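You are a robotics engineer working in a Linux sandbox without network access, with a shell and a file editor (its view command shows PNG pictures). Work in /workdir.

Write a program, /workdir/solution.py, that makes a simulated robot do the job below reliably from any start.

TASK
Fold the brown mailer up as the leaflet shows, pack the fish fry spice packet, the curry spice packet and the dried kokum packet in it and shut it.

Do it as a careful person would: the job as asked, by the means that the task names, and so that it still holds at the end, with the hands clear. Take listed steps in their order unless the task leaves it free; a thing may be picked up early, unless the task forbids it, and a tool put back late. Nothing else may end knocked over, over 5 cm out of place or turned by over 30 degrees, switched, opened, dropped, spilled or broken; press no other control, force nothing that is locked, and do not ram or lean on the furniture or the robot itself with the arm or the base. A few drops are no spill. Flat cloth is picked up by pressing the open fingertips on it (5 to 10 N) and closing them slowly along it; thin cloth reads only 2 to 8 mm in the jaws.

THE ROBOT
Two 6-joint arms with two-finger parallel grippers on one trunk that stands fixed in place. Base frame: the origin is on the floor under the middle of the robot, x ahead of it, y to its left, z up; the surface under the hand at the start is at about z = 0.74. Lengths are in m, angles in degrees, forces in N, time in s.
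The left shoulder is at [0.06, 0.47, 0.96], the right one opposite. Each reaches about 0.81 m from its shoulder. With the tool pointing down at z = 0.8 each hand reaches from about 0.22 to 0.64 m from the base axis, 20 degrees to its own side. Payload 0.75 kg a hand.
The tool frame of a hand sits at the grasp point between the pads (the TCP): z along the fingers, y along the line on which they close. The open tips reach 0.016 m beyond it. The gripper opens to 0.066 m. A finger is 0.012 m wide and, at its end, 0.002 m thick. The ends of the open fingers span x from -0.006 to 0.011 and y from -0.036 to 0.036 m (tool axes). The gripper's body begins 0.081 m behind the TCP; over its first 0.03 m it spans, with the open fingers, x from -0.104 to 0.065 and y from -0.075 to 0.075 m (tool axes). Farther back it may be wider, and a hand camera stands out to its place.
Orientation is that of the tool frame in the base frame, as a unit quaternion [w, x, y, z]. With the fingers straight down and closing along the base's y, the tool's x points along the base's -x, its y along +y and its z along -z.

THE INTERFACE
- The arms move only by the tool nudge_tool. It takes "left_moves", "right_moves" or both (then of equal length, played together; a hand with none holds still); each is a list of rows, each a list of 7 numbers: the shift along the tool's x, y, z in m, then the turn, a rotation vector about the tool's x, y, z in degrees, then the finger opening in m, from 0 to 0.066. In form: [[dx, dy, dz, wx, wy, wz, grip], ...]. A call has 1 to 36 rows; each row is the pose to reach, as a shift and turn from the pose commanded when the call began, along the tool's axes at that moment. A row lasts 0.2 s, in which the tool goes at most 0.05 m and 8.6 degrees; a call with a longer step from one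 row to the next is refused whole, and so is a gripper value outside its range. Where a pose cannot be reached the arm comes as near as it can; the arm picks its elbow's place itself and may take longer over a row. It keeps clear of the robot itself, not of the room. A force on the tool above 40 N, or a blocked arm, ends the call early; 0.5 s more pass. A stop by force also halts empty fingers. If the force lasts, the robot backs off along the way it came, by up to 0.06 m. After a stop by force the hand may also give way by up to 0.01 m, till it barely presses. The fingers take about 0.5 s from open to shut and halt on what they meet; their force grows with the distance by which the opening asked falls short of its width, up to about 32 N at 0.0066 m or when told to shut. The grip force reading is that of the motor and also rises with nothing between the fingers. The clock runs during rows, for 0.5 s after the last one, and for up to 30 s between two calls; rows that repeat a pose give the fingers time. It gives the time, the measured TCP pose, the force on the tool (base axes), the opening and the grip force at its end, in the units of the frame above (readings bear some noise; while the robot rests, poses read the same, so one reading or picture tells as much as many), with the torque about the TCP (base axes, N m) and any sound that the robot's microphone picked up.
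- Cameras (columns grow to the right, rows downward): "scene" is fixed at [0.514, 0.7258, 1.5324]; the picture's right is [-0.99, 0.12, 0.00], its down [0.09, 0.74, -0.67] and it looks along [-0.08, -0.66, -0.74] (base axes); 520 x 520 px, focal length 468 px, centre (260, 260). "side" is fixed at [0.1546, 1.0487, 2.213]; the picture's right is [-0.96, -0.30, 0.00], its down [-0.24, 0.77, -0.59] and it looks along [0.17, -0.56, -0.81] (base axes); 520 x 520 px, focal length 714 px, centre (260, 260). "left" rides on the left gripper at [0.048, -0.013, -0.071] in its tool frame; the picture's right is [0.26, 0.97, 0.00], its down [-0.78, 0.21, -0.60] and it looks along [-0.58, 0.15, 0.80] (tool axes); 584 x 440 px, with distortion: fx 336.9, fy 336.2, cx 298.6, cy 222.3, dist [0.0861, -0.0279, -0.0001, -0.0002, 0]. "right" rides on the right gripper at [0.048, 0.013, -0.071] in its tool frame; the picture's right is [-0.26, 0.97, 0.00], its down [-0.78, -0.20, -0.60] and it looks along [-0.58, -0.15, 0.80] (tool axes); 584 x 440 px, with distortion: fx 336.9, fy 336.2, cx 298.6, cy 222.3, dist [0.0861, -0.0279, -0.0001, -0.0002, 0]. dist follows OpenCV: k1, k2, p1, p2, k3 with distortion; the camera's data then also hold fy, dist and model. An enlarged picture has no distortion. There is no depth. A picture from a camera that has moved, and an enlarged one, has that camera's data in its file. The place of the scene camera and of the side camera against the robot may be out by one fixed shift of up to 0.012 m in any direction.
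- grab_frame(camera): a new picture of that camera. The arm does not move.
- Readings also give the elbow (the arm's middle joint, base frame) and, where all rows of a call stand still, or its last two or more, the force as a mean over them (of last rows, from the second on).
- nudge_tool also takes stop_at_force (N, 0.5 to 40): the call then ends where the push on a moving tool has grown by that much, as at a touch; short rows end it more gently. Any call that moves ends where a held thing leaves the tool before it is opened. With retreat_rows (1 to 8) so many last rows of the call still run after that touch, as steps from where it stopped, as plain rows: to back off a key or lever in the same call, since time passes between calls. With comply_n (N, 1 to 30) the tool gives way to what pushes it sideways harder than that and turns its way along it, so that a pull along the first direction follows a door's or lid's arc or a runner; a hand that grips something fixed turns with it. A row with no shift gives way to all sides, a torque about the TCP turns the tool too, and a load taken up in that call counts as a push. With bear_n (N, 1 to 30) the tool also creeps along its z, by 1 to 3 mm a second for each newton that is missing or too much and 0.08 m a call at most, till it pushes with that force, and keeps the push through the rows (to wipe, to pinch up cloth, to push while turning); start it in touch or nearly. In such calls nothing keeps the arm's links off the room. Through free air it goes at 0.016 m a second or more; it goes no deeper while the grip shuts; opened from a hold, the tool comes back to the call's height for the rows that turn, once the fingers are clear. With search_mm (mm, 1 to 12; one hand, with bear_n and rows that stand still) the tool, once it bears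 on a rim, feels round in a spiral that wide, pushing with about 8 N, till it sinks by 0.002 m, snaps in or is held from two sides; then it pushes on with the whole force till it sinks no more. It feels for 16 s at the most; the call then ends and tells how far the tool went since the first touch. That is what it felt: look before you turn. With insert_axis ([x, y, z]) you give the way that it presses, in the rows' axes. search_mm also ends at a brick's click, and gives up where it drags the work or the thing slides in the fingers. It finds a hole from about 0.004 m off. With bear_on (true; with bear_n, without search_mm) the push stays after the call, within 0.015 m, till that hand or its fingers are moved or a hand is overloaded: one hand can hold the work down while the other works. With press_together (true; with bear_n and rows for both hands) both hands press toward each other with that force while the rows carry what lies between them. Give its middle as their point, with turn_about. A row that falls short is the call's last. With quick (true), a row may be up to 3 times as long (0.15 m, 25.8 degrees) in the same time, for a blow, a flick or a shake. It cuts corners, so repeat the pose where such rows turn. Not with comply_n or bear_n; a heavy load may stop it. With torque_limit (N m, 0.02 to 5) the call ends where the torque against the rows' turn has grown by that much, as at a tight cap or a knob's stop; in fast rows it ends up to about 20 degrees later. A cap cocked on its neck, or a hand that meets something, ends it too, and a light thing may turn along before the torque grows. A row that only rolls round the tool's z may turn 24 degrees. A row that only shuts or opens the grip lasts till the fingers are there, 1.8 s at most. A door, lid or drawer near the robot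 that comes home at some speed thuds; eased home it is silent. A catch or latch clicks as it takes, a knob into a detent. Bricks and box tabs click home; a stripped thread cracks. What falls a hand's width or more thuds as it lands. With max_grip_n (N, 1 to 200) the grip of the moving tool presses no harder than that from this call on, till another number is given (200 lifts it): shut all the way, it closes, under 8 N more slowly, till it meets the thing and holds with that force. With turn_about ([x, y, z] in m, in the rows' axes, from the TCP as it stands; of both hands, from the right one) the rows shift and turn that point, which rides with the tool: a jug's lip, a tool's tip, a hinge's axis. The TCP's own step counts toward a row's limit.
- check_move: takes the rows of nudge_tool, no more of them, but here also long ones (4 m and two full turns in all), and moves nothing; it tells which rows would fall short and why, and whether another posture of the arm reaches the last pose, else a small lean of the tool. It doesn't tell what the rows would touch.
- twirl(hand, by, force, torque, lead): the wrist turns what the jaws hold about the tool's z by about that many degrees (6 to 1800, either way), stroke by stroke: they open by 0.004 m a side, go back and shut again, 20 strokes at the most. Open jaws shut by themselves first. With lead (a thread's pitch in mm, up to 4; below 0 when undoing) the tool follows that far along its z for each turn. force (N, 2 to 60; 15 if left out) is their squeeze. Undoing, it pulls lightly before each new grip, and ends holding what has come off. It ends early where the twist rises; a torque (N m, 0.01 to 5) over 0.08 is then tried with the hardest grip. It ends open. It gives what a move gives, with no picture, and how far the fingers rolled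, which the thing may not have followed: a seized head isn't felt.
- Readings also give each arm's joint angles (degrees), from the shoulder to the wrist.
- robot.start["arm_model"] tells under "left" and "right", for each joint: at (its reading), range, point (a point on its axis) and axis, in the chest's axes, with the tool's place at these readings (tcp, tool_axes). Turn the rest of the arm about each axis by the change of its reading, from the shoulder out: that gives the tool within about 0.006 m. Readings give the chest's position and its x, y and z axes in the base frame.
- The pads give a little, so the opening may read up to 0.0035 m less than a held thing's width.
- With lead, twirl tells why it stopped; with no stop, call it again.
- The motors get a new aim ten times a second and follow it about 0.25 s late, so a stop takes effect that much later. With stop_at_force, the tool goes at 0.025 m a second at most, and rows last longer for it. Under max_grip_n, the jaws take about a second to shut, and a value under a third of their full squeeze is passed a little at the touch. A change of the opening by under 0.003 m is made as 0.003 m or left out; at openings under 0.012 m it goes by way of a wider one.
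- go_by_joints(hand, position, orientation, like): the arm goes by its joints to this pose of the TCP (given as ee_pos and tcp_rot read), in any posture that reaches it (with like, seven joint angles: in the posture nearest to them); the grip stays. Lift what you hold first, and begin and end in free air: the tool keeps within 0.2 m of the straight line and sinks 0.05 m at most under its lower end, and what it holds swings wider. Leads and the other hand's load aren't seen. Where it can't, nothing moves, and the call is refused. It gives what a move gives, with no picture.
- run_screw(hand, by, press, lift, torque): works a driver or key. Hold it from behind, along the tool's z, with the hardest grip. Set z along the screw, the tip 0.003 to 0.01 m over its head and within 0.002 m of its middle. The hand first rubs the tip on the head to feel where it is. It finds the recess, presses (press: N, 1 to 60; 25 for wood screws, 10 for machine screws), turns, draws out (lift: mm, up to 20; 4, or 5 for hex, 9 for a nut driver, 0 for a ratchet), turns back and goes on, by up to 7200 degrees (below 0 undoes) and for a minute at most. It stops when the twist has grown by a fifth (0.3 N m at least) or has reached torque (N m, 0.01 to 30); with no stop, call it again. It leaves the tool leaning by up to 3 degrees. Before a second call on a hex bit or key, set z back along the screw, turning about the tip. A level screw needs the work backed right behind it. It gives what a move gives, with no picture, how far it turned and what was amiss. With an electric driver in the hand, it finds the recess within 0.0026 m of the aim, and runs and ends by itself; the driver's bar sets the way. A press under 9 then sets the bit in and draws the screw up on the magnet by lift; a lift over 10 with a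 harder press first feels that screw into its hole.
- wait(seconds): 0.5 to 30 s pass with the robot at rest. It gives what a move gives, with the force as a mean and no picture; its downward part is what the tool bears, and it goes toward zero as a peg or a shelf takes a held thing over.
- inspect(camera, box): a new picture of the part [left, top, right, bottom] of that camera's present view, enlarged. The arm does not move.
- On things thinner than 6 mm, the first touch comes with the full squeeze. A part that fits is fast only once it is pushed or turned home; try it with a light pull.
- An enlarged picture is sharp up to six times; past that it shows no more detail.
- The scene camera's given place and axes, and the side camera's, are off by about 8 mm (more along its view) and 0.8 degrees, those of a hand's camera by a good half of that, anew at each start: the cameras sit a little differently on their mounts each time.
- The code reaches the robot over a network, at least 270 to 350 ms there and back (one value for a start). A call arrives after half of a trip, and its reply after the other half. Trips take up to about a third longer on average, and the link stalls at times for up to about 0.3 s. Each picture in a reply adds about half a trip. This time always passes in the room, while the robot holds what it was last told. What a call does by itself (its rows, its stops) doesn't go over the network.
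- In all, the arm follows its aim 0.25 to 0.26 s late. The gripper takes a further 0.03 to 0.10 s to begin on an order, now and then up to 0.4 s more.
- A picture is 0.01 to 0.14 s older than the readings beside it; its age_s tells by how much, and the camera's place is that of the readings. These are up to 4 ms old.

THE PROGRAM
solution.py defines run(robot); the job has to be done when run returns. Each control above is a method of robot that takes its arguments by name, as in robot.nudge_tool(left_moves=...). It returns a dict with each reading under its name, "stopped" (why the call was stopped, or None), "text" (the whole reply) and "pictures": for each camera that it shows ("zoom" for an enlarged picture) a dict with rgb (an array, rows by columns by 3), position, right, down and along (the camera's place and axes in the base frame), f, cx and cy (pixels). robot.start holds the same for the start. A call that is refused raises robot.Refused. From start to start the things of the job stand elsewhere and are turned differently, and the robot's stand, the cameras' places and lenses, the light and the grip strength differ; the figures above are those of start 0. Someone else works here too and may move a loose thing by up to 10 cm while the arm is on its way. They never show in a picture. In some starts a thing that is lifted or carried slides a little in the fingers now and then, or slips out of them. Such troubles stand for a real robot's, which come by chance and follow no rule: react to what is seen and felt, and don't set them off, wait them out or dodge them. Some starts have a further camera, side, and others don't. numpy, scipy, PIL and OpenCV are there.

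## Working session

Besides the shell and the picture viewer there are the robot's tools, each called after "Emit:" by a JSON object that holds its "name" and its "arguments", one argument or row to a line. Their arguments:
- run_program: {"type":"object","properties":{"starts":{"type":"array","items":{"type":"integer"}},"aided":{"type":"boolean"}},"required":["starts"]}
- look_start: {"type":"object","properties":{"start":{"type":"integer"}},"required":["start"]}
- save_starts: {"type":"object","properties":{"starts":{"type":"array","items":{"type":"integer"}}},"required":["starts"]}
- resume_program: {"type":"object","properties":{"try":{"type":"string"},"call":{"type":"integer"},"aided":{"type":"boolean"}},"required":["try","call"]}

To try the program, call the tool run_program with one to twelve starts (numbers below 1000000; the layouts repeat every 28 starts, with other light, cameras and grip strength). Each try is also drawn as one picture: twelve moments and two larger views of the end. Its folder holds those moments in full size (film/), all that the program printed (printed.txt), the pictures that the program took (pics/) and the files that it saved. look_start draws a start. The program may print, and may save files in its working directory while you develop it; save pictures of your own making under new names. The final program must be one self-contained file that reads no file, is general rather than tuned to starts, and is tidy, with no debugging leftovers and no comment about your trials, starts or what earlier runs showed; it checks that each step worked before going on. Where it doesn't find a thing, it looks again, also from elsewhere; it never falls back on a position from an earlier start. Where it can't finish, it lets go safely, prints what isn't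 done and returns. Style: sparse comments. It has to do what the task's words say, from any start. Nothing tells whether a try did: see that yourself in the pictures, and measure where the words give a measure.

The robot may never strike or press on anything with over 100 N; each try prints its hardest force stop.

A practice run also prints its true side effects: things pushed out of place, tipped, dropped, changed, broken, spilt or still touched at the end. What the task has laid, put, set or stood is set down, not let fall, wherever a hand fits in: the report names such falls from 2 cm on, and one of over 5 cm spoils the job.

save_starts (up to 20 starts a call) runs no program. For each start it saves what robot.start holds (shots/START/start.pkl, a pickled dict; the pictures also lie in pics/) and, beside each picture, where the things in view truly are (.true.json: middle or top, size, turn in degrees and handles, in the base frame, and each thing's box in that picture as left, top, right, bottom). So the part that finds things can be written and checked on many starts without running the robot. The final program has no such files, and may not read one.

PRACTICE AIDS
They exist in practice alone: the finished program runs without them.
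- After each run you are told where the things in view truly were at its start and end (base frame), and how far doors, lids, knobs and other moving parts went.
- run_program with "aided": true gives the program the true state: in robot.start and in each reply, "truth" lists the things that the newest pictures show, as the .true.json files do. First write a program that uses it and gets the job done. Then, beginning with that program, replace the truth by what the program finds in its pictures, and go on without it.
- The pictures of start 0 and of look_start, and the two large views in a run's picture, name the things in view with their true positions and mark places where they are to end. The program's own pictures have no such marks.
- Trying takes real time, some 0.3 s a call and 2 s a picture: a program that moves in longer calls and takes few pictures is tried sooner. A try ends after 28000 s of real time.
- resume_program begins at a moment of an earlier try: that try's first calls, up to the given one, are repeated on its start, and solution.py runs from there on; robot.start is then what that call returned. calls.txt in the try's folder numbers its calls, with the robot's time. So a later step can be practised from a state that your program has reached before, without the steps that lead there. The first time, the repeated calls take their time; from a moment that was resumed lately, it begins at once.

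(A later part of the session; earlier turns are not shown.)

```bash
cd /workdir && ls && wc -l src/* && cat src/a_core.py
```

```text
lg
mk.sh
nt
old
pics
runs
shots
solution.py
src
start0
tools
view
  252 src/a_core.py
   52 src/b_model.py
  358 src/c_sight.py
  308 src/m_steps.py
   64 src/z_dev.py
 1034 total
"""Folds a roll-end mailer, packs three packets into it and shuts it."""
import cv2
import numpy as np
from scipy.linalg import block_diag
from scipy.ndimage import gaussian_filter1d, minimum_filter1d
from scipy.spatial.transform import Rotation

TABLE = 0.74
OPEN = 0.066
TIP = np.array([0.0028, 0, 0.016])
UP = np.array([0.0, 0.0, 1.0])


class Trouble(Exception):
    """A step that could not be done."""


def rot(vector):
    return cv2.Rodrigues(np.asarray(vector, float))[0]


def rotvec(matrix):
    return Rotation.from_matrix(matrix).as_rotvec()


def rot_y(degrees):
    c, s = np.cos(np.radians(degrees)), np.sin(np.radians(degrees))
    return np.array([[c, 0, s], [0, 1, 0], [-s, 0, c]])


def rot_z(degrees):
    c, s = np.cos(np.radians(degrees)), np.sin(np.radians(degrees))
    return np.array([[c, -s, 0], [s, c, 0], [0, 0, 1]])


def tool(heading, tilt=0, roll=0):
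    """Tool axes: the fingers lean out of the vertical by tilt, towards heading."""
    return rot_z(heading) @ rot_y(180 - tilt) @ rot_z(roll)


def lowest(axes):
    """How far a fingertip's lowest corner lies under its middle."""
    return np.abs(axes[2, :2]) @ [0.0047, 0.002]


def between(a, b, step, turn):
    """Poses (position, axes, opening) after a, up to b, in even steps."""
    w = rotvec(a[1].T @ b[1])
    n = int(np.ceil(max(1, np.linalg.norm(b[0] - a[0]) / step, np.degrees(np.linalg.norm(w)) / turn)))
    return [(a[0] + (b[0] - a[0]) * t, a[1] @ rot(w * t), a[2] + (b[2] - a[2]) * t)
            for t in np.arange(1, n + 1) / n]


# ---------------------------------------------------------------- arms

class Arm:
    """One arm, with its sag, joint friction and softness allowed for."""

    UPPER, BEND, FORE, HAND = 0.30594, 11.31, 0.3, 0.1996
    LOW = np.array([-172, -100, 5, -172, 8, -172])
    HIGH = np.array([172, 68, 175, 172, 123, 172])
    STIFFNESS = np.array([1.1, 5.5, 4.3, 1.0, 1.0, 0.2])

    def __init__(self, rig, name):
        self.rig, self.name = rig, name
        self.side = 1 if name == 'left' else -1
        self.shoulder = np.array([0.06, 0.47 * self.side, 0.96])
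        self.error = np.zeros(9)
        self.way = np.zeros(6)
        self.reset(min(OPEN, self.width()))

    def reset(self, grip):
        self.sent, self.aim = (*self.reading(), grip), (*self.read(), grip)
        self.q = self.strained = self.joints()
        self.push, self.unsure = np.zeros(3), True

    def reading(self):
        w, x, y, z = self.rig.state[self.name + '_tcp_rot']
        return np.array(self.rig.state[self.name + '_ee_pos']), Rotation.from_quat([x, y, z, w]).as_matrix()

    def read(self, error=None):
        """Where the tool truly is, given the errors of the six joint readings and of the shoulder's place."""
        error = self.error if error is None else error
        p, axes = self.reading()
        (a, plain), (b, true) = self.links(self.joints())[:2], self.links(self.joints() + error[:6])[:2]
        return p + b - a + error[6:], true @ plain.T @ axes

    def tip(self, finger=0):
        """Where one fingertip, or the middle between both, truly is."""
        p, axes = self.read()
        return p + axes @ (TIP + [0, self.side * finger * self.width() / 2, 0])

    def joints(self):
        return np.delete(self.rig.state[self.name + '_joint angles'], 2)

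    def width(self):
        return self.rig.state[self.name + '_width']

    def force(self):
        return np.array(self.rig.state[self.name + '_contact_force'])

    def links(self, q):
        """Tool position and axes, and each joint's point and axis."""
        waist = rot_z(-self.side * q[0])
        upper = waist @ rot_y(q[1])
        fore = upper @ rot_y(q[2])
        rolled = fore @ rot_z(-self.side * q[3])
        axes = rolled @ rot_y(q[4]) @ rot_z(-self.side * q[5])
        elbow = self.shoulder + upper @ [0.06, 0, 0.3]
        wrist = elbow + fore[:, 2] * self.FORE
        points = np.array([self.shoulder, self.shoulder, elbow, wrist, wrist, wrist])
        spins = np.array([-self.side * UP, waist[:, 1], waist[:, 1], -self.side * fore[:, 2],
                          rolled[:, 1], -self.side * axes[:, 2]])
        return wrist + axes[:, 2] * self.HAND, axes, points, spins

    def solve(self, p, axes, slack=0):
        """Joint readings for a true tool pose, or None; the last joint may stay short by slack."""
        d = p - self.error[6:] - axes[:, 2] * self.HAND - self.shoulder
        span = np.linalg.norm(d)
        if not 0.12 < span < self.UPPER + self.FORE - 0.006:
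            return None
        heading = np.degrees(np.arctan2(d[1], d[0]))
        slope = np.degrees(np.arccos(d[2] / span))
        upper, fore = (np.degrees(np.arccos((a * a + span * span - b * b) / (2 * a * span)))
                       for a, b in ((self.UPPER, self.FORE), (self.FORE, self.UPPER)))
        lift = slope - upper - self.BEND
        m = (rot_z(heading) @ rot_y(slope + fore)).T @ axes
        a, b, c = np.degrees([np.arctan2(m[1, 2], m[0, 2]), np.arccos(np.clip(m[2, 2], -1, 1)),
                              np.arctan2(m[2, 1], -m[2, 0])])
        q = np.array([-self.side * heading, lift, slope + fore - lift, -self.side * a, b, -self.side * c])
        q -= self.error[:6]
        q[5] = np.clip(q[5], -170, 170) if abs(q[5]) < 170 + slack else q[5]
        return q if np.all((q > self.LOW) & (q < self.HIGH)) else None

    def nearest(self, p, axes):
        """Joint readings for a pose, with the tool leaning a little about its tip where that is needed to reach."""
        tip = p + axes @ TIP
        spin = np.cross(axes[:, 2], tip - self.shoulder)
        for lean in np.arange(0, 12, 0.5):
            leaning = rot(spin * np.radians(lean) / np.linalg.norm(spin)) @ axes
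            q = self.solve(tip - leaning @ TIP, leaning, 9)
            if q is not None:
                if lean or abs(q[5]) == 170: say('LEAN', self.name, lean, q[5].round(), tip.round(2))  #dev
                return q
        raise Trouble(f'the {self.name} hand cannot reach {p.round(2)}')

    def pointing(self, tip):
        """An easy pose with the shut fingers' tip at a point."""
        out = (tip - self.shoulder)[:2]
        axes = tool(np.degrees(np.arctan2(out[1], out[0])), np.interp(np.linalg.norm(out), (0.45, 0.72), (8, 40)))
        return tip - axes @ TIP, axes, 0.0

    def command(self, pose, push):
        """The pose to ask for so that the arm rests at pose and pushes with push."""
        q = self.nearest(*pose[:2])
        p, _, points, spins = self.links(q)
        lever = np.cross(spins, p - points)
        strained = q + lever @ push / self.STIFFNESS
        self.way = np.clip(self.way + (strained - self.strained) / 0.1, -1, 1)
        self.q, self.strained = q, strained
        elbow, wrist, hand = (np.hypot(*(x - self.shoulder)[:2]) for x in (points[2], points[3], p))
        load = 0.4 * elbow + 0.4 * wrist + 0.2 * hand
        sag = np.array([0, 3.35 * load, 1.35 * (0.7 * wrist + 0.3 * hand - elbow),
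                        -1.5 * lever[3, 2], -lever[4, 2], 0])
        friction = np.array([0.15, 0.05 + 2 * load, 0.43, 0.18, 0.2, 0.18])
        return (*self.links(strained - sag + friction * self.way)[:2], pose[2])

    def rows(self, poses, push=(0, 0, 0), step=0.035, turn=7.5, dwell=0):
        """Rows through the poses; the push goes over evenly into the new one."""
        path = [self.aim]
        for pose in poses:
            path += between(path[-1], pose, step, turn)
        quick = 3 if step > 0.05 else 1
        rows = [self.sent]
        for i, pose in enumerate(path[1:], 1):
            now = self.push + (np.array(push) - self.push) * i / (len(path) - 1)
            rows += between(rows[-1], self.command(pose, now), 0.049 * quick, 8.5 * quick)
        self.aim, self.sent, self.push = path[-1], rows[-1], np.array(push, float)
        return rows[1:] + rows[-1:] * round(dwell / 0.2)

    def go(self, *poses, **options):
        self.rig.go({self: poses}, **options)

    def shifted(self, shift=(0, 0, 0), grip=None):
        return self.aim[0] + shift, self.aim[1], self.aim[2] if grip is None else grip

    def route(self, pose):
        """Poses on the straight way in joint space to a pose."""
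        goal = self.nearest(*pose[:2])
        n = int(np.abs(goal - self.q).max() / 17) + 1
        poses = []
        for t in np.arange(1, n + 1) / n:
            p, axes = self.links(self.q + (goal - self.q) * t + self.error[:6])[:2]
            p += self.error[6:]
            p[2] = max(p[2], min(pose[0][2], self.aim[0][2]))
            poses.append((p, axes, pose[2]))
        return poses

    def travel(self, pose):
        self.rig.travel({self: pose})

    def jump(self, pose):
        """Go by joints, after which the commanded pose is known exactly."""
        p, axes, _ = self.command(pose, np.zeros(3))
        x, y, z, w = map(float, Rotation.from_matrix(axes).as_quat())
        self.rig.state = self.rig.robot.go_by_joints(
            hand=self.name, position=p.tolist(), orientation=[w, x, y, z], like=np.insert(self.q, 2, 0).tolist())
        self.sent, self.aim, self.push = (p, axes, self.aim[2]), (*pose[:2], self.aim[2]), np.zeros(3)
        self.unsure = False
        self.rig.log([self])  #dev


class Rig:
    """The robot's two arms and its latest readings."""

    def __init__(self, robot):
        self.robot, self.state = robot, robot.start
        self.left, self.right = Arm(self, 'left'), Arm(self, 'right')

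    def play(self, moves, **options):
        """Play the rows of one or both arms: {arm: (pose commanded before, rows)}."""
        count = max(len(rows) for _, rows in moves.values())
        for first in range(0, count, 36):
            call = {}
            for arm, (start, rows) in moves.items():
                rows = [start] + rows + rows[-1:] * (count - len(rows))
                p, axes, _ = rows[first]
                call[arm.name + '_moves'] = [
                    [*map(float, (*(axes.T @ (q - p)), *np.degrees(rotvec(axes.T @ r)), np.clip(grip, 0, OPEN)))]
                    for q, r, grip in rows[first + 1:first + 37]]
            self.state = self.robot.nudge_tool(**call, **options)
            self.log(moves)  #dev
            for arm in moves:
                arm.unsure |= any(key.startswith(arm.name + ' hand out of reach') for key in self.state)
            if self.state['stopped']:
                for arm in moves:
                    arm.reset(arm.aim[2])
                raise Trouble('a move was cut short')

    def go(self, paths, push=(0, 0, 0), **options):
        """Move one or both arms through their poses: {arm: poses}."""
        self.play({arm: (arm.sent, arm.rows(poses, push[arm] if isinstance(push, dict) else push, **options))
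                   for arm, poses in paths.items()})

    def travel(self, goals):
        """Move one or both arms quickly through free air: {arm: pose}."""
        self.play({arm: (arm.sent, arm.rows(arm.route(pose), step=0.09, turn=22, dwell=0.2))
                   for arm, pose in goals.items()}, quick=True)
        for arm in goals:
            if arm.unsure or np.linalg.norm(arm.read()[0] - arm.aim[0]) > 0.009:
                note('jump', arm.name, arm.unsure, ((arm.read()[0] - arm.aim[0]) * 1e3).round())  #dev
                arm.jump(arm.aim)
```

```bash
cd /workdir && cat src/b_model.py src/m_steps.py
```

```text
# ---------------------------------------------------------------- the mailer's shape

def die_cut():
    """Panels of the flat blank: parent, a point on the crease, its axis, outline.

    The frame's origin is the middle of the base; x runs from front to back, y to the left.
    """
    def rect(x0, x1, y0, y1):
        return [(x0, y0), (x1, y0), (x1, y1), (x0, y1)]

    panels = {
        'base': (None, None, None, rect(-0.0515, 0.0515, -0.103, 0.103)),
        'front': ('base', (-0.0515, 0), (0, 1), rect(-0.125, -0.0515, -0.1, 0.1)),
        'back': ('base', (0.0515, 0), (0, -1), rect(0.0515, 0.125, -0.1, 0.1)),
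        'lid': ('back', (0.125, 0), (0, -1), rect(0.125, 0.224, -0.0924, 0.0924)),
        'tuck': ('lid', (0.224, 0), (0, -1), [(0.224, -0.088), (0.272, -0.088), (0.286, -0.082), (0.292, -0.068),
                                              (0.292, 0.068), (0.286, 0.082), (0.272, 0.088), (0.224, 0.088)]),
    }
    ear = [(0.0545, 0.1), (0.1225, 0.1), (0.1225, 0.12), (0.105, 0.148), (0.0545, 0.148)]
    for n, s in (('l', 1), ('r', -1)):
        for name, parent, outline in (
                ('fe', 'front', [(-x, y) for x, y in ear]),
                ('be', 'back', ear),
                ('out', 'base', rect(-0.053, 0.053, 0.1032, 0.1763)),
                ('top', n + 'out', rect(-0.049, 0.049, 0.1763, 0.1833)),
                ('in', n + 'top', [(-0.049, 0.1833), (0.049, 0.1833), (0.0465, 0.2555), (-0.0465, 0.2555)]),
                ('wing', 'lid', [(0.127, 0.0924), (0.217, 0.0924), (0.194, 0.156), (0.17, 0.155), (0.143, 0.126)])):
            panels[n + name] = (parent, (0, s * outline[0][1]), (s, 0), [(x, s * y) for x, y in outline])
    return panels


PANELS = die_cut()
HALF = 0.0015


def frames(angles):
    """Turn and shift of each panel, for crease angles in degrees."""
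    result = {'base': (np.eye(3), UP * HALF)}
    for name, (parent, point, axis, _) in PANELS.items():
        if parent:
            axes, shift = result[parent]
            turn, point = rot(np.radians(angles.get(name, 0)) * np.array([*axis, 0])), np.array([*point, 0])
            result[name] = (axes @ turn, shift + axes @ (point - turn @ point))
    return result


def on(angles, name, x, y, z=0.0):
    """Where a point of the flat blank gets to."""
    axes, shift = frames(angles)[name]
    return axes @ [x, y, z] + shift


# ---------------------------------------------------------------- the job

class Job:
    """Points and leans are given in the mailer's frame for the left hand, and are mirrored for the right."""

    def __init__(self, robot):
        self.rig = Rig(robot)
        self.left, self.right = self.rig.left, self.rig.right
        self.scene = Scene(self.rig)

    def place(self, point, pose=None):
        x, y, yaw = self.scene.pose if pose is None else pose
        return np.array([x, y, TABLE]) + rot_z(yaw) @ point

    def towards(self, arm, vector):
        return rot_z(self.scene.pose[2]) @ (np.array(vector, float) * [1, arm.side, 1])

    def at(self, arm, point, lean, grip=0.0, finger=0):
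        """Pose with one fingertip, or the middle between both, at a point."""
        mirror = np.diag([1, arm.side, 1])
        axes = rot_z(self.scene.pose[2]) @ mirror @ (tool(*lean) if np.ndim(lean) == 1 else lean) @ mirror
        return self.place(mirror @ point) - axes @ (TIP + [0, arm.side * finger * grip / 2, 0]), axes, grip

    def view(self, arm, point, heading, slant, distance):
        """Pose from which the hand's camera sees a point between the open fingers."""
        p, axes, _ = self.at(arm, point, (heading, slant - 27))
        sight = np.array([-0.455, 0.117 * arm.side, 0.883])
        p = p + axes @ (TIP - sight * distance - [0.048, -0.013 * arm.side, -0.071])
        wrist = (p - axes[:, 2] * arm.HAND - arm.shoulder) * [1, 1, 0]
        span = np.linalg.norm(wrist)
        farthest = np.sqrt(0.58 ** 2 - (p[2] - axes[2, 2] * arm.HAND - arm.shoulder[2]) ** 2)
        return p - wrist * max(0, 1 - farthest / span), axes, OPEN

    def look(self, arm, *view, still=False, **options):
        if view:
            arm.travel(self.view(arm, *view))
        if not still:
            self.scene.loosen()
        return self.scene.look(arm, **options)

    def press(self, poses, force):
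        """Bring hands down on what lies at their poses and keep them pressing: {arm: pose}."""
        poses = {arm: (p + UP * lowest(axes), axes, grip) for arm, (p, axes, grip) in poses.items()}
        self.rig.go({arm: [(p + UP * 0.008, *rest)] for arm, (p, *rest) in poses.items()})
        self.rig.go({arm: [pose] for arm, pose in poses.items()}, push=-UP * force, step=0.004)
        for _ in range(3):
            gaps = {arm: max(0, arm.aim[0][2] - arm.read()[0][2]) for arm in poses}
            if max(gaps.values()) < 0.002:
                return
            self.rig.go({arm: [arm.shifted(-UP * gap)] for arm, gap in gaps.items()}, push=-UP * force)

    def hold(self, arm, point, lean, force=18):
        pose = self.at(arm, point, lean)
        arm.travel((pose[0] + UP * 0.09, *pose[1:]))
        self.press({arm: pose}, force)

    def leave(self, *arms, height=0.1):
        self.rig.go({arm: [(arm.read()[0] + UP * z, *arm.aim[1:]) for z in (0, 0.004, height)] for arm in arms})

    def slide(self, goal, left_pins, right_pins):
        """Pin flat parts of the mailer with both hands and move it to goal (x, y, yaw)."""
        start = self.scene.pose
        steps = np.linspace(start, start + 1.1 * (goal - start), 5)
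        paths = {}
        for arm, pins in ((self.left, left_pins), (self.right, right_pins)):
            for pin in pins:
                path = [arm.pointing(self.place([*pin, 2 * HALF], step)) for step in steps]
                if all(p[0] > 0.25 and arm.solve(p, axes) is not None for p, axes, _ in path):
                    paths[arm] = path
                    break
            else:
                raise Trouble('the mailer is out of reach')
        self.rig.travel({arm: (path[0][0] + UP * 0.09, *path[0][1:]) for arm, path in paths.items()})
        self.press({arm: path[0] for arm, path in paths.items()}, 9)
        moves = {arm: (arm.sent, []) for arm in paths}
        heights = {arm: arm.read()[0][2] - path[0][0][2] - lowest(path[0][1]) for arm, path in paths.items()}
        for i in range(5):
            for arm, path in paths.items():
                p, axes, grip = path[i]
                way = (path[max(i, 1)][0] - path[max(i, 1) - 1][0]) * [1, 1, 0]
                moves[arm][1].extend(arm.rows([(p + UP * (heights[arm] + lowest(axes)), axes, grip)], step=0.01,
                                              push=9 * (0.55 * way / (np.linalg.norm(way) + 0.002) - UP), dwell=0.2))
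            count = max(len(rows) for _, rows in moves.values())
            for _, rows in moves.values():
                rows.extend(rows[-1:] * (count - len(rows)))
        self.rig.play(moves)
        self.leave(*paths)
        self.scene.expect_pose(goal, 0.005 + 0.15 * np.linalg.norm((goal - start)[:2]), 2 + 0.15 * abs(goal - start)[2])

    def near(self, goal):
        return np.abs((self.scene.pose - goal) / [0.012, 0.01, 4]).max() < 1

    def pry(self, edge, length, angle):
        """Slide an open left fingertip along the table against a flat flap's edge and lift that by friction."""
        arm, way = self.left, self.towards(self.left, (0, -1, 0))
        p, axes, _ = self.at(arm, (*edge, 0), (-90, 7, -90), OPEN, 1)
        goal = self.place((*edge, 0))

        def pose(ahead, height):
            return p + way * ahead + UP * height, axes, OPEN

        arm.travel(pose(-0.011, 0.07))
        arm.go(pose(-0.011, 0.02), pose(-0.009, 0.008), step=0.015)
        arm.go(pose(-0.007, 0), push=-UP * 4, step=0.003)
        floor = min(0.001, (arm.tip(1) - goal)[2])
        L = []; rec = lambda: L.append('%.1f/%.1f' % tuple((arm.tip(1) - goal) @ np.column_stack([way, UP]) * 1e3)); rec()  #dev
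        arm.go(pose(0, floor), push=way * 8 - UP * 3.5, step=0.002, dwell=0.2)
        rec()  #dev
        ahead, start, rows = np.clip((arm.tip(1) - goal) @ way, 0, 0.004), arm.sent, []
        for a in np.radians(np.r_[0, 4, 9:angle:8, angle]):
            rows += arm.rows([pose(ahead + length * (1 - np.cos(a)), floor + length * np.sin(a))],
                             push=7 * (way * np.cos(a) - UP * np.sin(a)))
        self.rig.play({arm: (start, rows)})
        rec(); self.mark('pried ' + ' '.join(L))  #dev
        arm.go(arm.shifted(-way * 0.004 + UP * 0.002), arm.shifted(-way * 0.025 + UP * 0.02))

    def lift_flap(self, creases, edge, length, angle):
        """Pry a flap on the left up until its creases stay bent."""
        view = (*edge, 0), -45, 45, 0.22
        for _ in range(4):
            self.pry(edge, length, angle)
            self.look(self.left, *view, **{name: (0, 24 / len(creases)) for name in creases})
            if sum(self.scene.angles[name] for name in creases) > 15:
                return
        raise Trouble('a flap stays flat on the table')

    def find(self):
        self.scene.expect_pose((0.35, 0.18, 0), 0.1, 30)
        self.right.jump((np.array([0.3, -0.2, 1.0]), tool(45), OPEN))
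        self.left.jump(self.view(self.left, (0.04, 0, 0), -35, 25, 0.42))
        self.look(self.left, search=True)
        self.look(self.left, (0.05, 0, 0), -80, 50, 0.3, still=True)
        self.look(self.left, (0.08, 0.03, 0), 0, 40, 0.26, still=True)
        self.left.travel(self.view(self.left, (0.05, 0, 0), -60, 45, 0.4))
        yaw = self.scene.pose[2]
        self.look(self.right, (0.03, 0.05, 0), yaw - 90, 55, 0.3, still=True)
        self.look(self.right, (0.03, 0.08, 0), yaw - 35, 45, 0.27, still=True)

    def square_up(self):
        goal = np.array([np.clip(self.scene.pose[0] - 0.02, 0.295, 0.34), 0.25, 0])
        for _ in range(4):
            if self.near(goal):
                return
            self.slide(goal, [(0.175, 0.12), (0.09, 0.12), (0, 0.14)], [(0, -0.215), (0, -0.14), (0.088, -0.12), (0, -0.07)])
            self.look(self.left, (0.08, 0.05, 0), -50, 35, 0.32, search=True)

    def by_flap(self, name, point, skew, **angles):
        """Pose of the left hand that pinches a flap on the left, for these crease angles."""
        axes, shift = frames(angles)[name]
        return self.at(self.left, axes @ [*point, 0] + shift, axes @ tool(skew - 90, 90, -90))

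    def by_wing(self, *stations):
        return [self.by_flap('lwing', (0.18, 0.12), -max(0, back + lid - 30) / 2, back=back, lid=lid, lwing=wing)
                for back, lid, wing in stations]

    def lead(self, there, dwell, back):
        """Pinch a flap at the first pose, lead it there, pause, and let it go on the way back."""
        arm, (p, axes, _) = self.left, there[0]
        away = self.towards(arm, (0, 0.045, 0))
        arm.travel((p + away + UP * 0.04, axes, 0.036))
        arm.go((p + away, axes, 0.036), (p, axes, 0.036), step=0.015)
        arm.go((p, axes, 0.0), dwell=0.4)
        self.mark('pinched %.1f' % (arm.width() * 1e3))  #dev
        arm.go(*there[1:], step=0.02, dwell=dwell)
        self.mark('farthest')  #dev
        arm.go(*back, step=0.02)
        arm.go(arm.shifted(grip=0.036))
        arm.go(arm.shifted(self.towards(arm, (0, 0.07, 0.03))))

    def lift_wing(self):
        self.hold(self.right, (0.09, 0.12, 0.003), (-58, 42, 0))
        self.look(self.left)
        self.lift_flap(['lwing'], (0.182, 0.1555), 0.0631, 54)
        self.leave(self.right, height=0.03)

    def raise_back(self):
        self.hold(self.right, (max(-0.01, 0.305 - self.scene.pose[0]), 0.05, 0.003), (-50, 42, 0))
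        self.look(self.left)
        self.lead(self.by_wing((0, 0, 45), (20, 7, 40), (45, 7, 30), (70, 3, 20), (100, -10, 10)), 2,
                  self.by_wing((70, -5, 15), (50, -3, 20)))
        self.leave(self.right)
        self.scene.expect(8, lid=-3, lwing=10)
        self.look(self.left, (0.06, 0.03, 0.04), -60, 50, 0.32, back=(0, 25, 45))

    def move_out(self):
        goal = np.array([0.39, 0.25, -6])
        for _ in range(3):
            if self.near(goal):
                return
            self.slide(goal, [(0, 0.225)], [(0, -0.215)])
            self.look(self.left, (0.04, 0.03, 0.04), -60, 50, 0.32)

    def set_back(self):
        self.hold(self.right, (-0.028, 0.06, 0.003), (-62, 45, 0))
        self.look(self.left)
        now = self.scene.angles
        self.lead(self.by_wing((now['back'], now['lid'], 22), (75, -5, 15), (92, -12, 10), (112, -30, 5), (132, -48, 0), (158, -68, -10)),
                  8, self.by_wing((135, -58, -10), (110, -48, -10), (84, -35, -5)))
        self.leave(self.right, height=0.04)
        self.scene.expect(10, lid=-30, lwing=0, rwing=-5, lbe=-12, rbe=-12)
        self.look(self.left, (0.04, 0.03, 0.05), -60, 55, 0.32, back=(45, 65, 82))
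        zoom(self)  #dev

    def pushing(self, arm, angles, name, edge, depth, lean, grip, finger, aside=0):
        """Pose in which a finger's flank bears on a panel's free edge, or its tip on the panel's outer face."""
        axes, shift = frames(angles)[name]
        heading, tilt = lean
        flank = tool(heading, tilt + (5 if finger > 0 else -20))[:, 2]
        way = flank if flank @ axes[:, 2] < 0 else axes @ rot_z(heading)[:, 0]
        tip = axes @ [*edge, -HALF] + shift + depth * way - 0.003 * (finger < 0) * tool(heading, tilt + 90)[:, 2]
        return self.at(arm, tip, rot_y(-aside) @ tool(heading, tilt, -90), grip, finger)

    def sweep_front(self):
        arm = self.left
        path = [self.pushing(arm, {'front': a}, 'front', (-0.125, -0.025), min(0.014, 0.0735 * np.radians(a) - 0.005),
                             (0, np.interp(a, (50, 135), (6, 28))), np.interp(a, (70, 120), (OPEN, 0.03)), 1)
                for a in np.linspace(self.scene.angles['front'], 146, 12)]
        start = path[0][0] + self.towards(arm, (-0.008, 0, 0))
        arm.travel((start + UP * 0.06, *path[0][1:]))
        arm.go((start, *path[0][1:]), step=0.02)
        arm.go(*path, step=0.015, dwell=6)
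        self.mark('front held')  #dev
        arm.go(*path[:3:-1], (path[4][0] + self.towards(arm, (-0.01, 0, 0.07)), *path[4][1:]), step=0.02)

    def lift_front(self):
        def by_ear(*stations):
            return [self.by_flap('lfe', (-0.092, 0.123), 0.6 * front, front=front, lfe=ear) for front, ear in stations]

        self.hold(self.right, (0.018, 0.068, 0.003), (-76, 46, 0))
        self.look(self.left, (-0.06, 0.1, 0), -60, 40, 0.26)
        self.lift_flap(['lfe'], (-0.085, 0.148), 0.048, 66)
        self.lead(by_ear((0, 50), (25, 50), (50, 45), (68, 35)), 1, by_ear((45, 30), (32, 28)))
        self.scene.expect(8, lfe=22)
        self.look(self.left, (-0.06, 0.03, 0.02), -70, 45, 0.26, front=(0, 28))

    def raise_front(self):
        self.leave(self.right, height=0.01)
        self.press({self.right: self.at(self.right, (0.024, 0.093, 0.003), (-76, 45, 0))}, 18)
        self.look(self.left)
        self.sweep_front()
        self.leave(self.right, height=0.002)
        self.right.go(self.right.shifted(self.towards(self.right, (0, 0.09, 0.06))))
        self.scene.expect(15, lfe=-10, rfe=-15)
        self.look(self.left, (-0.01, 0.03, 0.04), -70, 50, 0.3, front=(15, 40, 60, 82))
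        zoom(self)  #dev

    def hold_front(self):
        arm, lean = self.right, (-90, 45, 0)
        p, axes, grip = self.at(arm, on(self.scene.angles, 'front', -0.107, 0.04), lean, 0.05)
        arm.travel((p - 0.05 * axes[:, 2], axes, grip))
        arm.go((p, axes, grip))
        pose = self.at(arm, (-0.0515, 0.04, 0.056), lean)
        arm.go(pose, step=0.004, dwell=0.6)
        arm.go(pose, push=-UP * 8)
        self.scene.expect(3, front=88)
        self.scene.expect_pose()
        self.look(self.left, (0, 0.07, 0.03), -80, 50, 0.27)

    def fold_ear(self, arm, end):
        """Push an ear (end: 1 back, -1 front) round with one finger and pinch it flat against its wall."""
        def pose(angle, radius, gap):
            c, s = np.cos(np.radians(angle)), np.sin(np.radians(angle))
            inside = radius * s - 0.004 * c
            return self.at(arm, (end * (0.0515 - inside), 0.1 + radius * c + 0.004 * s, 0.014), (-90, 50, 0),
                           max(0, inside + gap), -end)

        path = [pose(a, 0.03, 0.014) for a in (-45, -10, 20, 45, 70, 90, 110)] + [pose(135, 0.025, 0.008)]
        p, axes, _ = self.at(arm, (end * 0.05, 0.084, 0.014), (-90, 50, 0))
        out = self.towards(arm, (0, 0.05, 0.02))
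        arm.travel((path[0][0] + out, *path[0][1:]))
        arm.go(*path, step=0.012)
        self.mark('ear round')  #dev
        arm.go((p, axes, 0.0), step=0.006, dwell=1)
        self.mark('ear pinched')  #dev
        arm.go(*path[:4:-1], (path[5][0] + out, *path[5][1:]), step=0.012)
        self.mark('ear free')  #dev

    def left_ears(self):
        for end, name in ((1, 'lbe'), (-1, 'lfe')):
            self.fold_ear(self.left, end)
            self.look(self.left, (0, 0.09, 0.03), -90, 40, 0.25, **{name: (0, 50, 75, 100)})
        zoom(self)  #dev

    def roll(self, arm, stations):
        """Poses that lead the inner wall through stations (outer wall, knee, tilt, opening)."""
        return [self.pushing(arm, {'lout': out, 'ltop': knee / 2, 'lin': knee / 2}, 'lin', (-0.018, 0.2555), 0.024,
                             (-90, tilt), grip, -1, 6) for out, knee, tilt, grip in stations]

    def left_side(self):
        arm = self.left
        self.look(arm, (0, 0.17, 0), -80, 35, 0.27)
        self.lift_flap(['ltop', 'lin'], (-0.026, 0.2555), 0.0757, 70)
        path = self.roll(arm, [(0, 26, 30, 0), (0, 40, 30, 0), (0, 55, 30, 0), (25, 60, 30, 0), (50, 60, 25, 0.02), (70, 65, 15, 0.05),
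                               (85, 80, 5, OPEN), (90, 100, 0, OPEN), (90, 120, 0, 0.056), (90, 140, 0, 0.044), (90, 160, 0, 0.028)])
        start = path[0][0] + self.towards(arm, (0, 0.012, 0.002))
        arm.travel((start + UP * 0.06, *path[0][1:]))
        arm.go((start, *path[0][1:]))
        for pose in path:
            arm.go(pose, step=0.012)
            self.mark('roll')  #dev
        zoom(self)  #dev
        arm.go(self.at(arm, (-0.018, 0.1, 0.024), rot_y(-6) @ tool(-90, 0, -90)), step=0.004, dwell=1)
        self.mark('clicked')  #dev
        zoom(self)  #dev

    STAGES = (find, square_up, lift_wing, raise_back, move_out, set_back, lift_front, raise_front, hold_front, left_ears, left_side)
```

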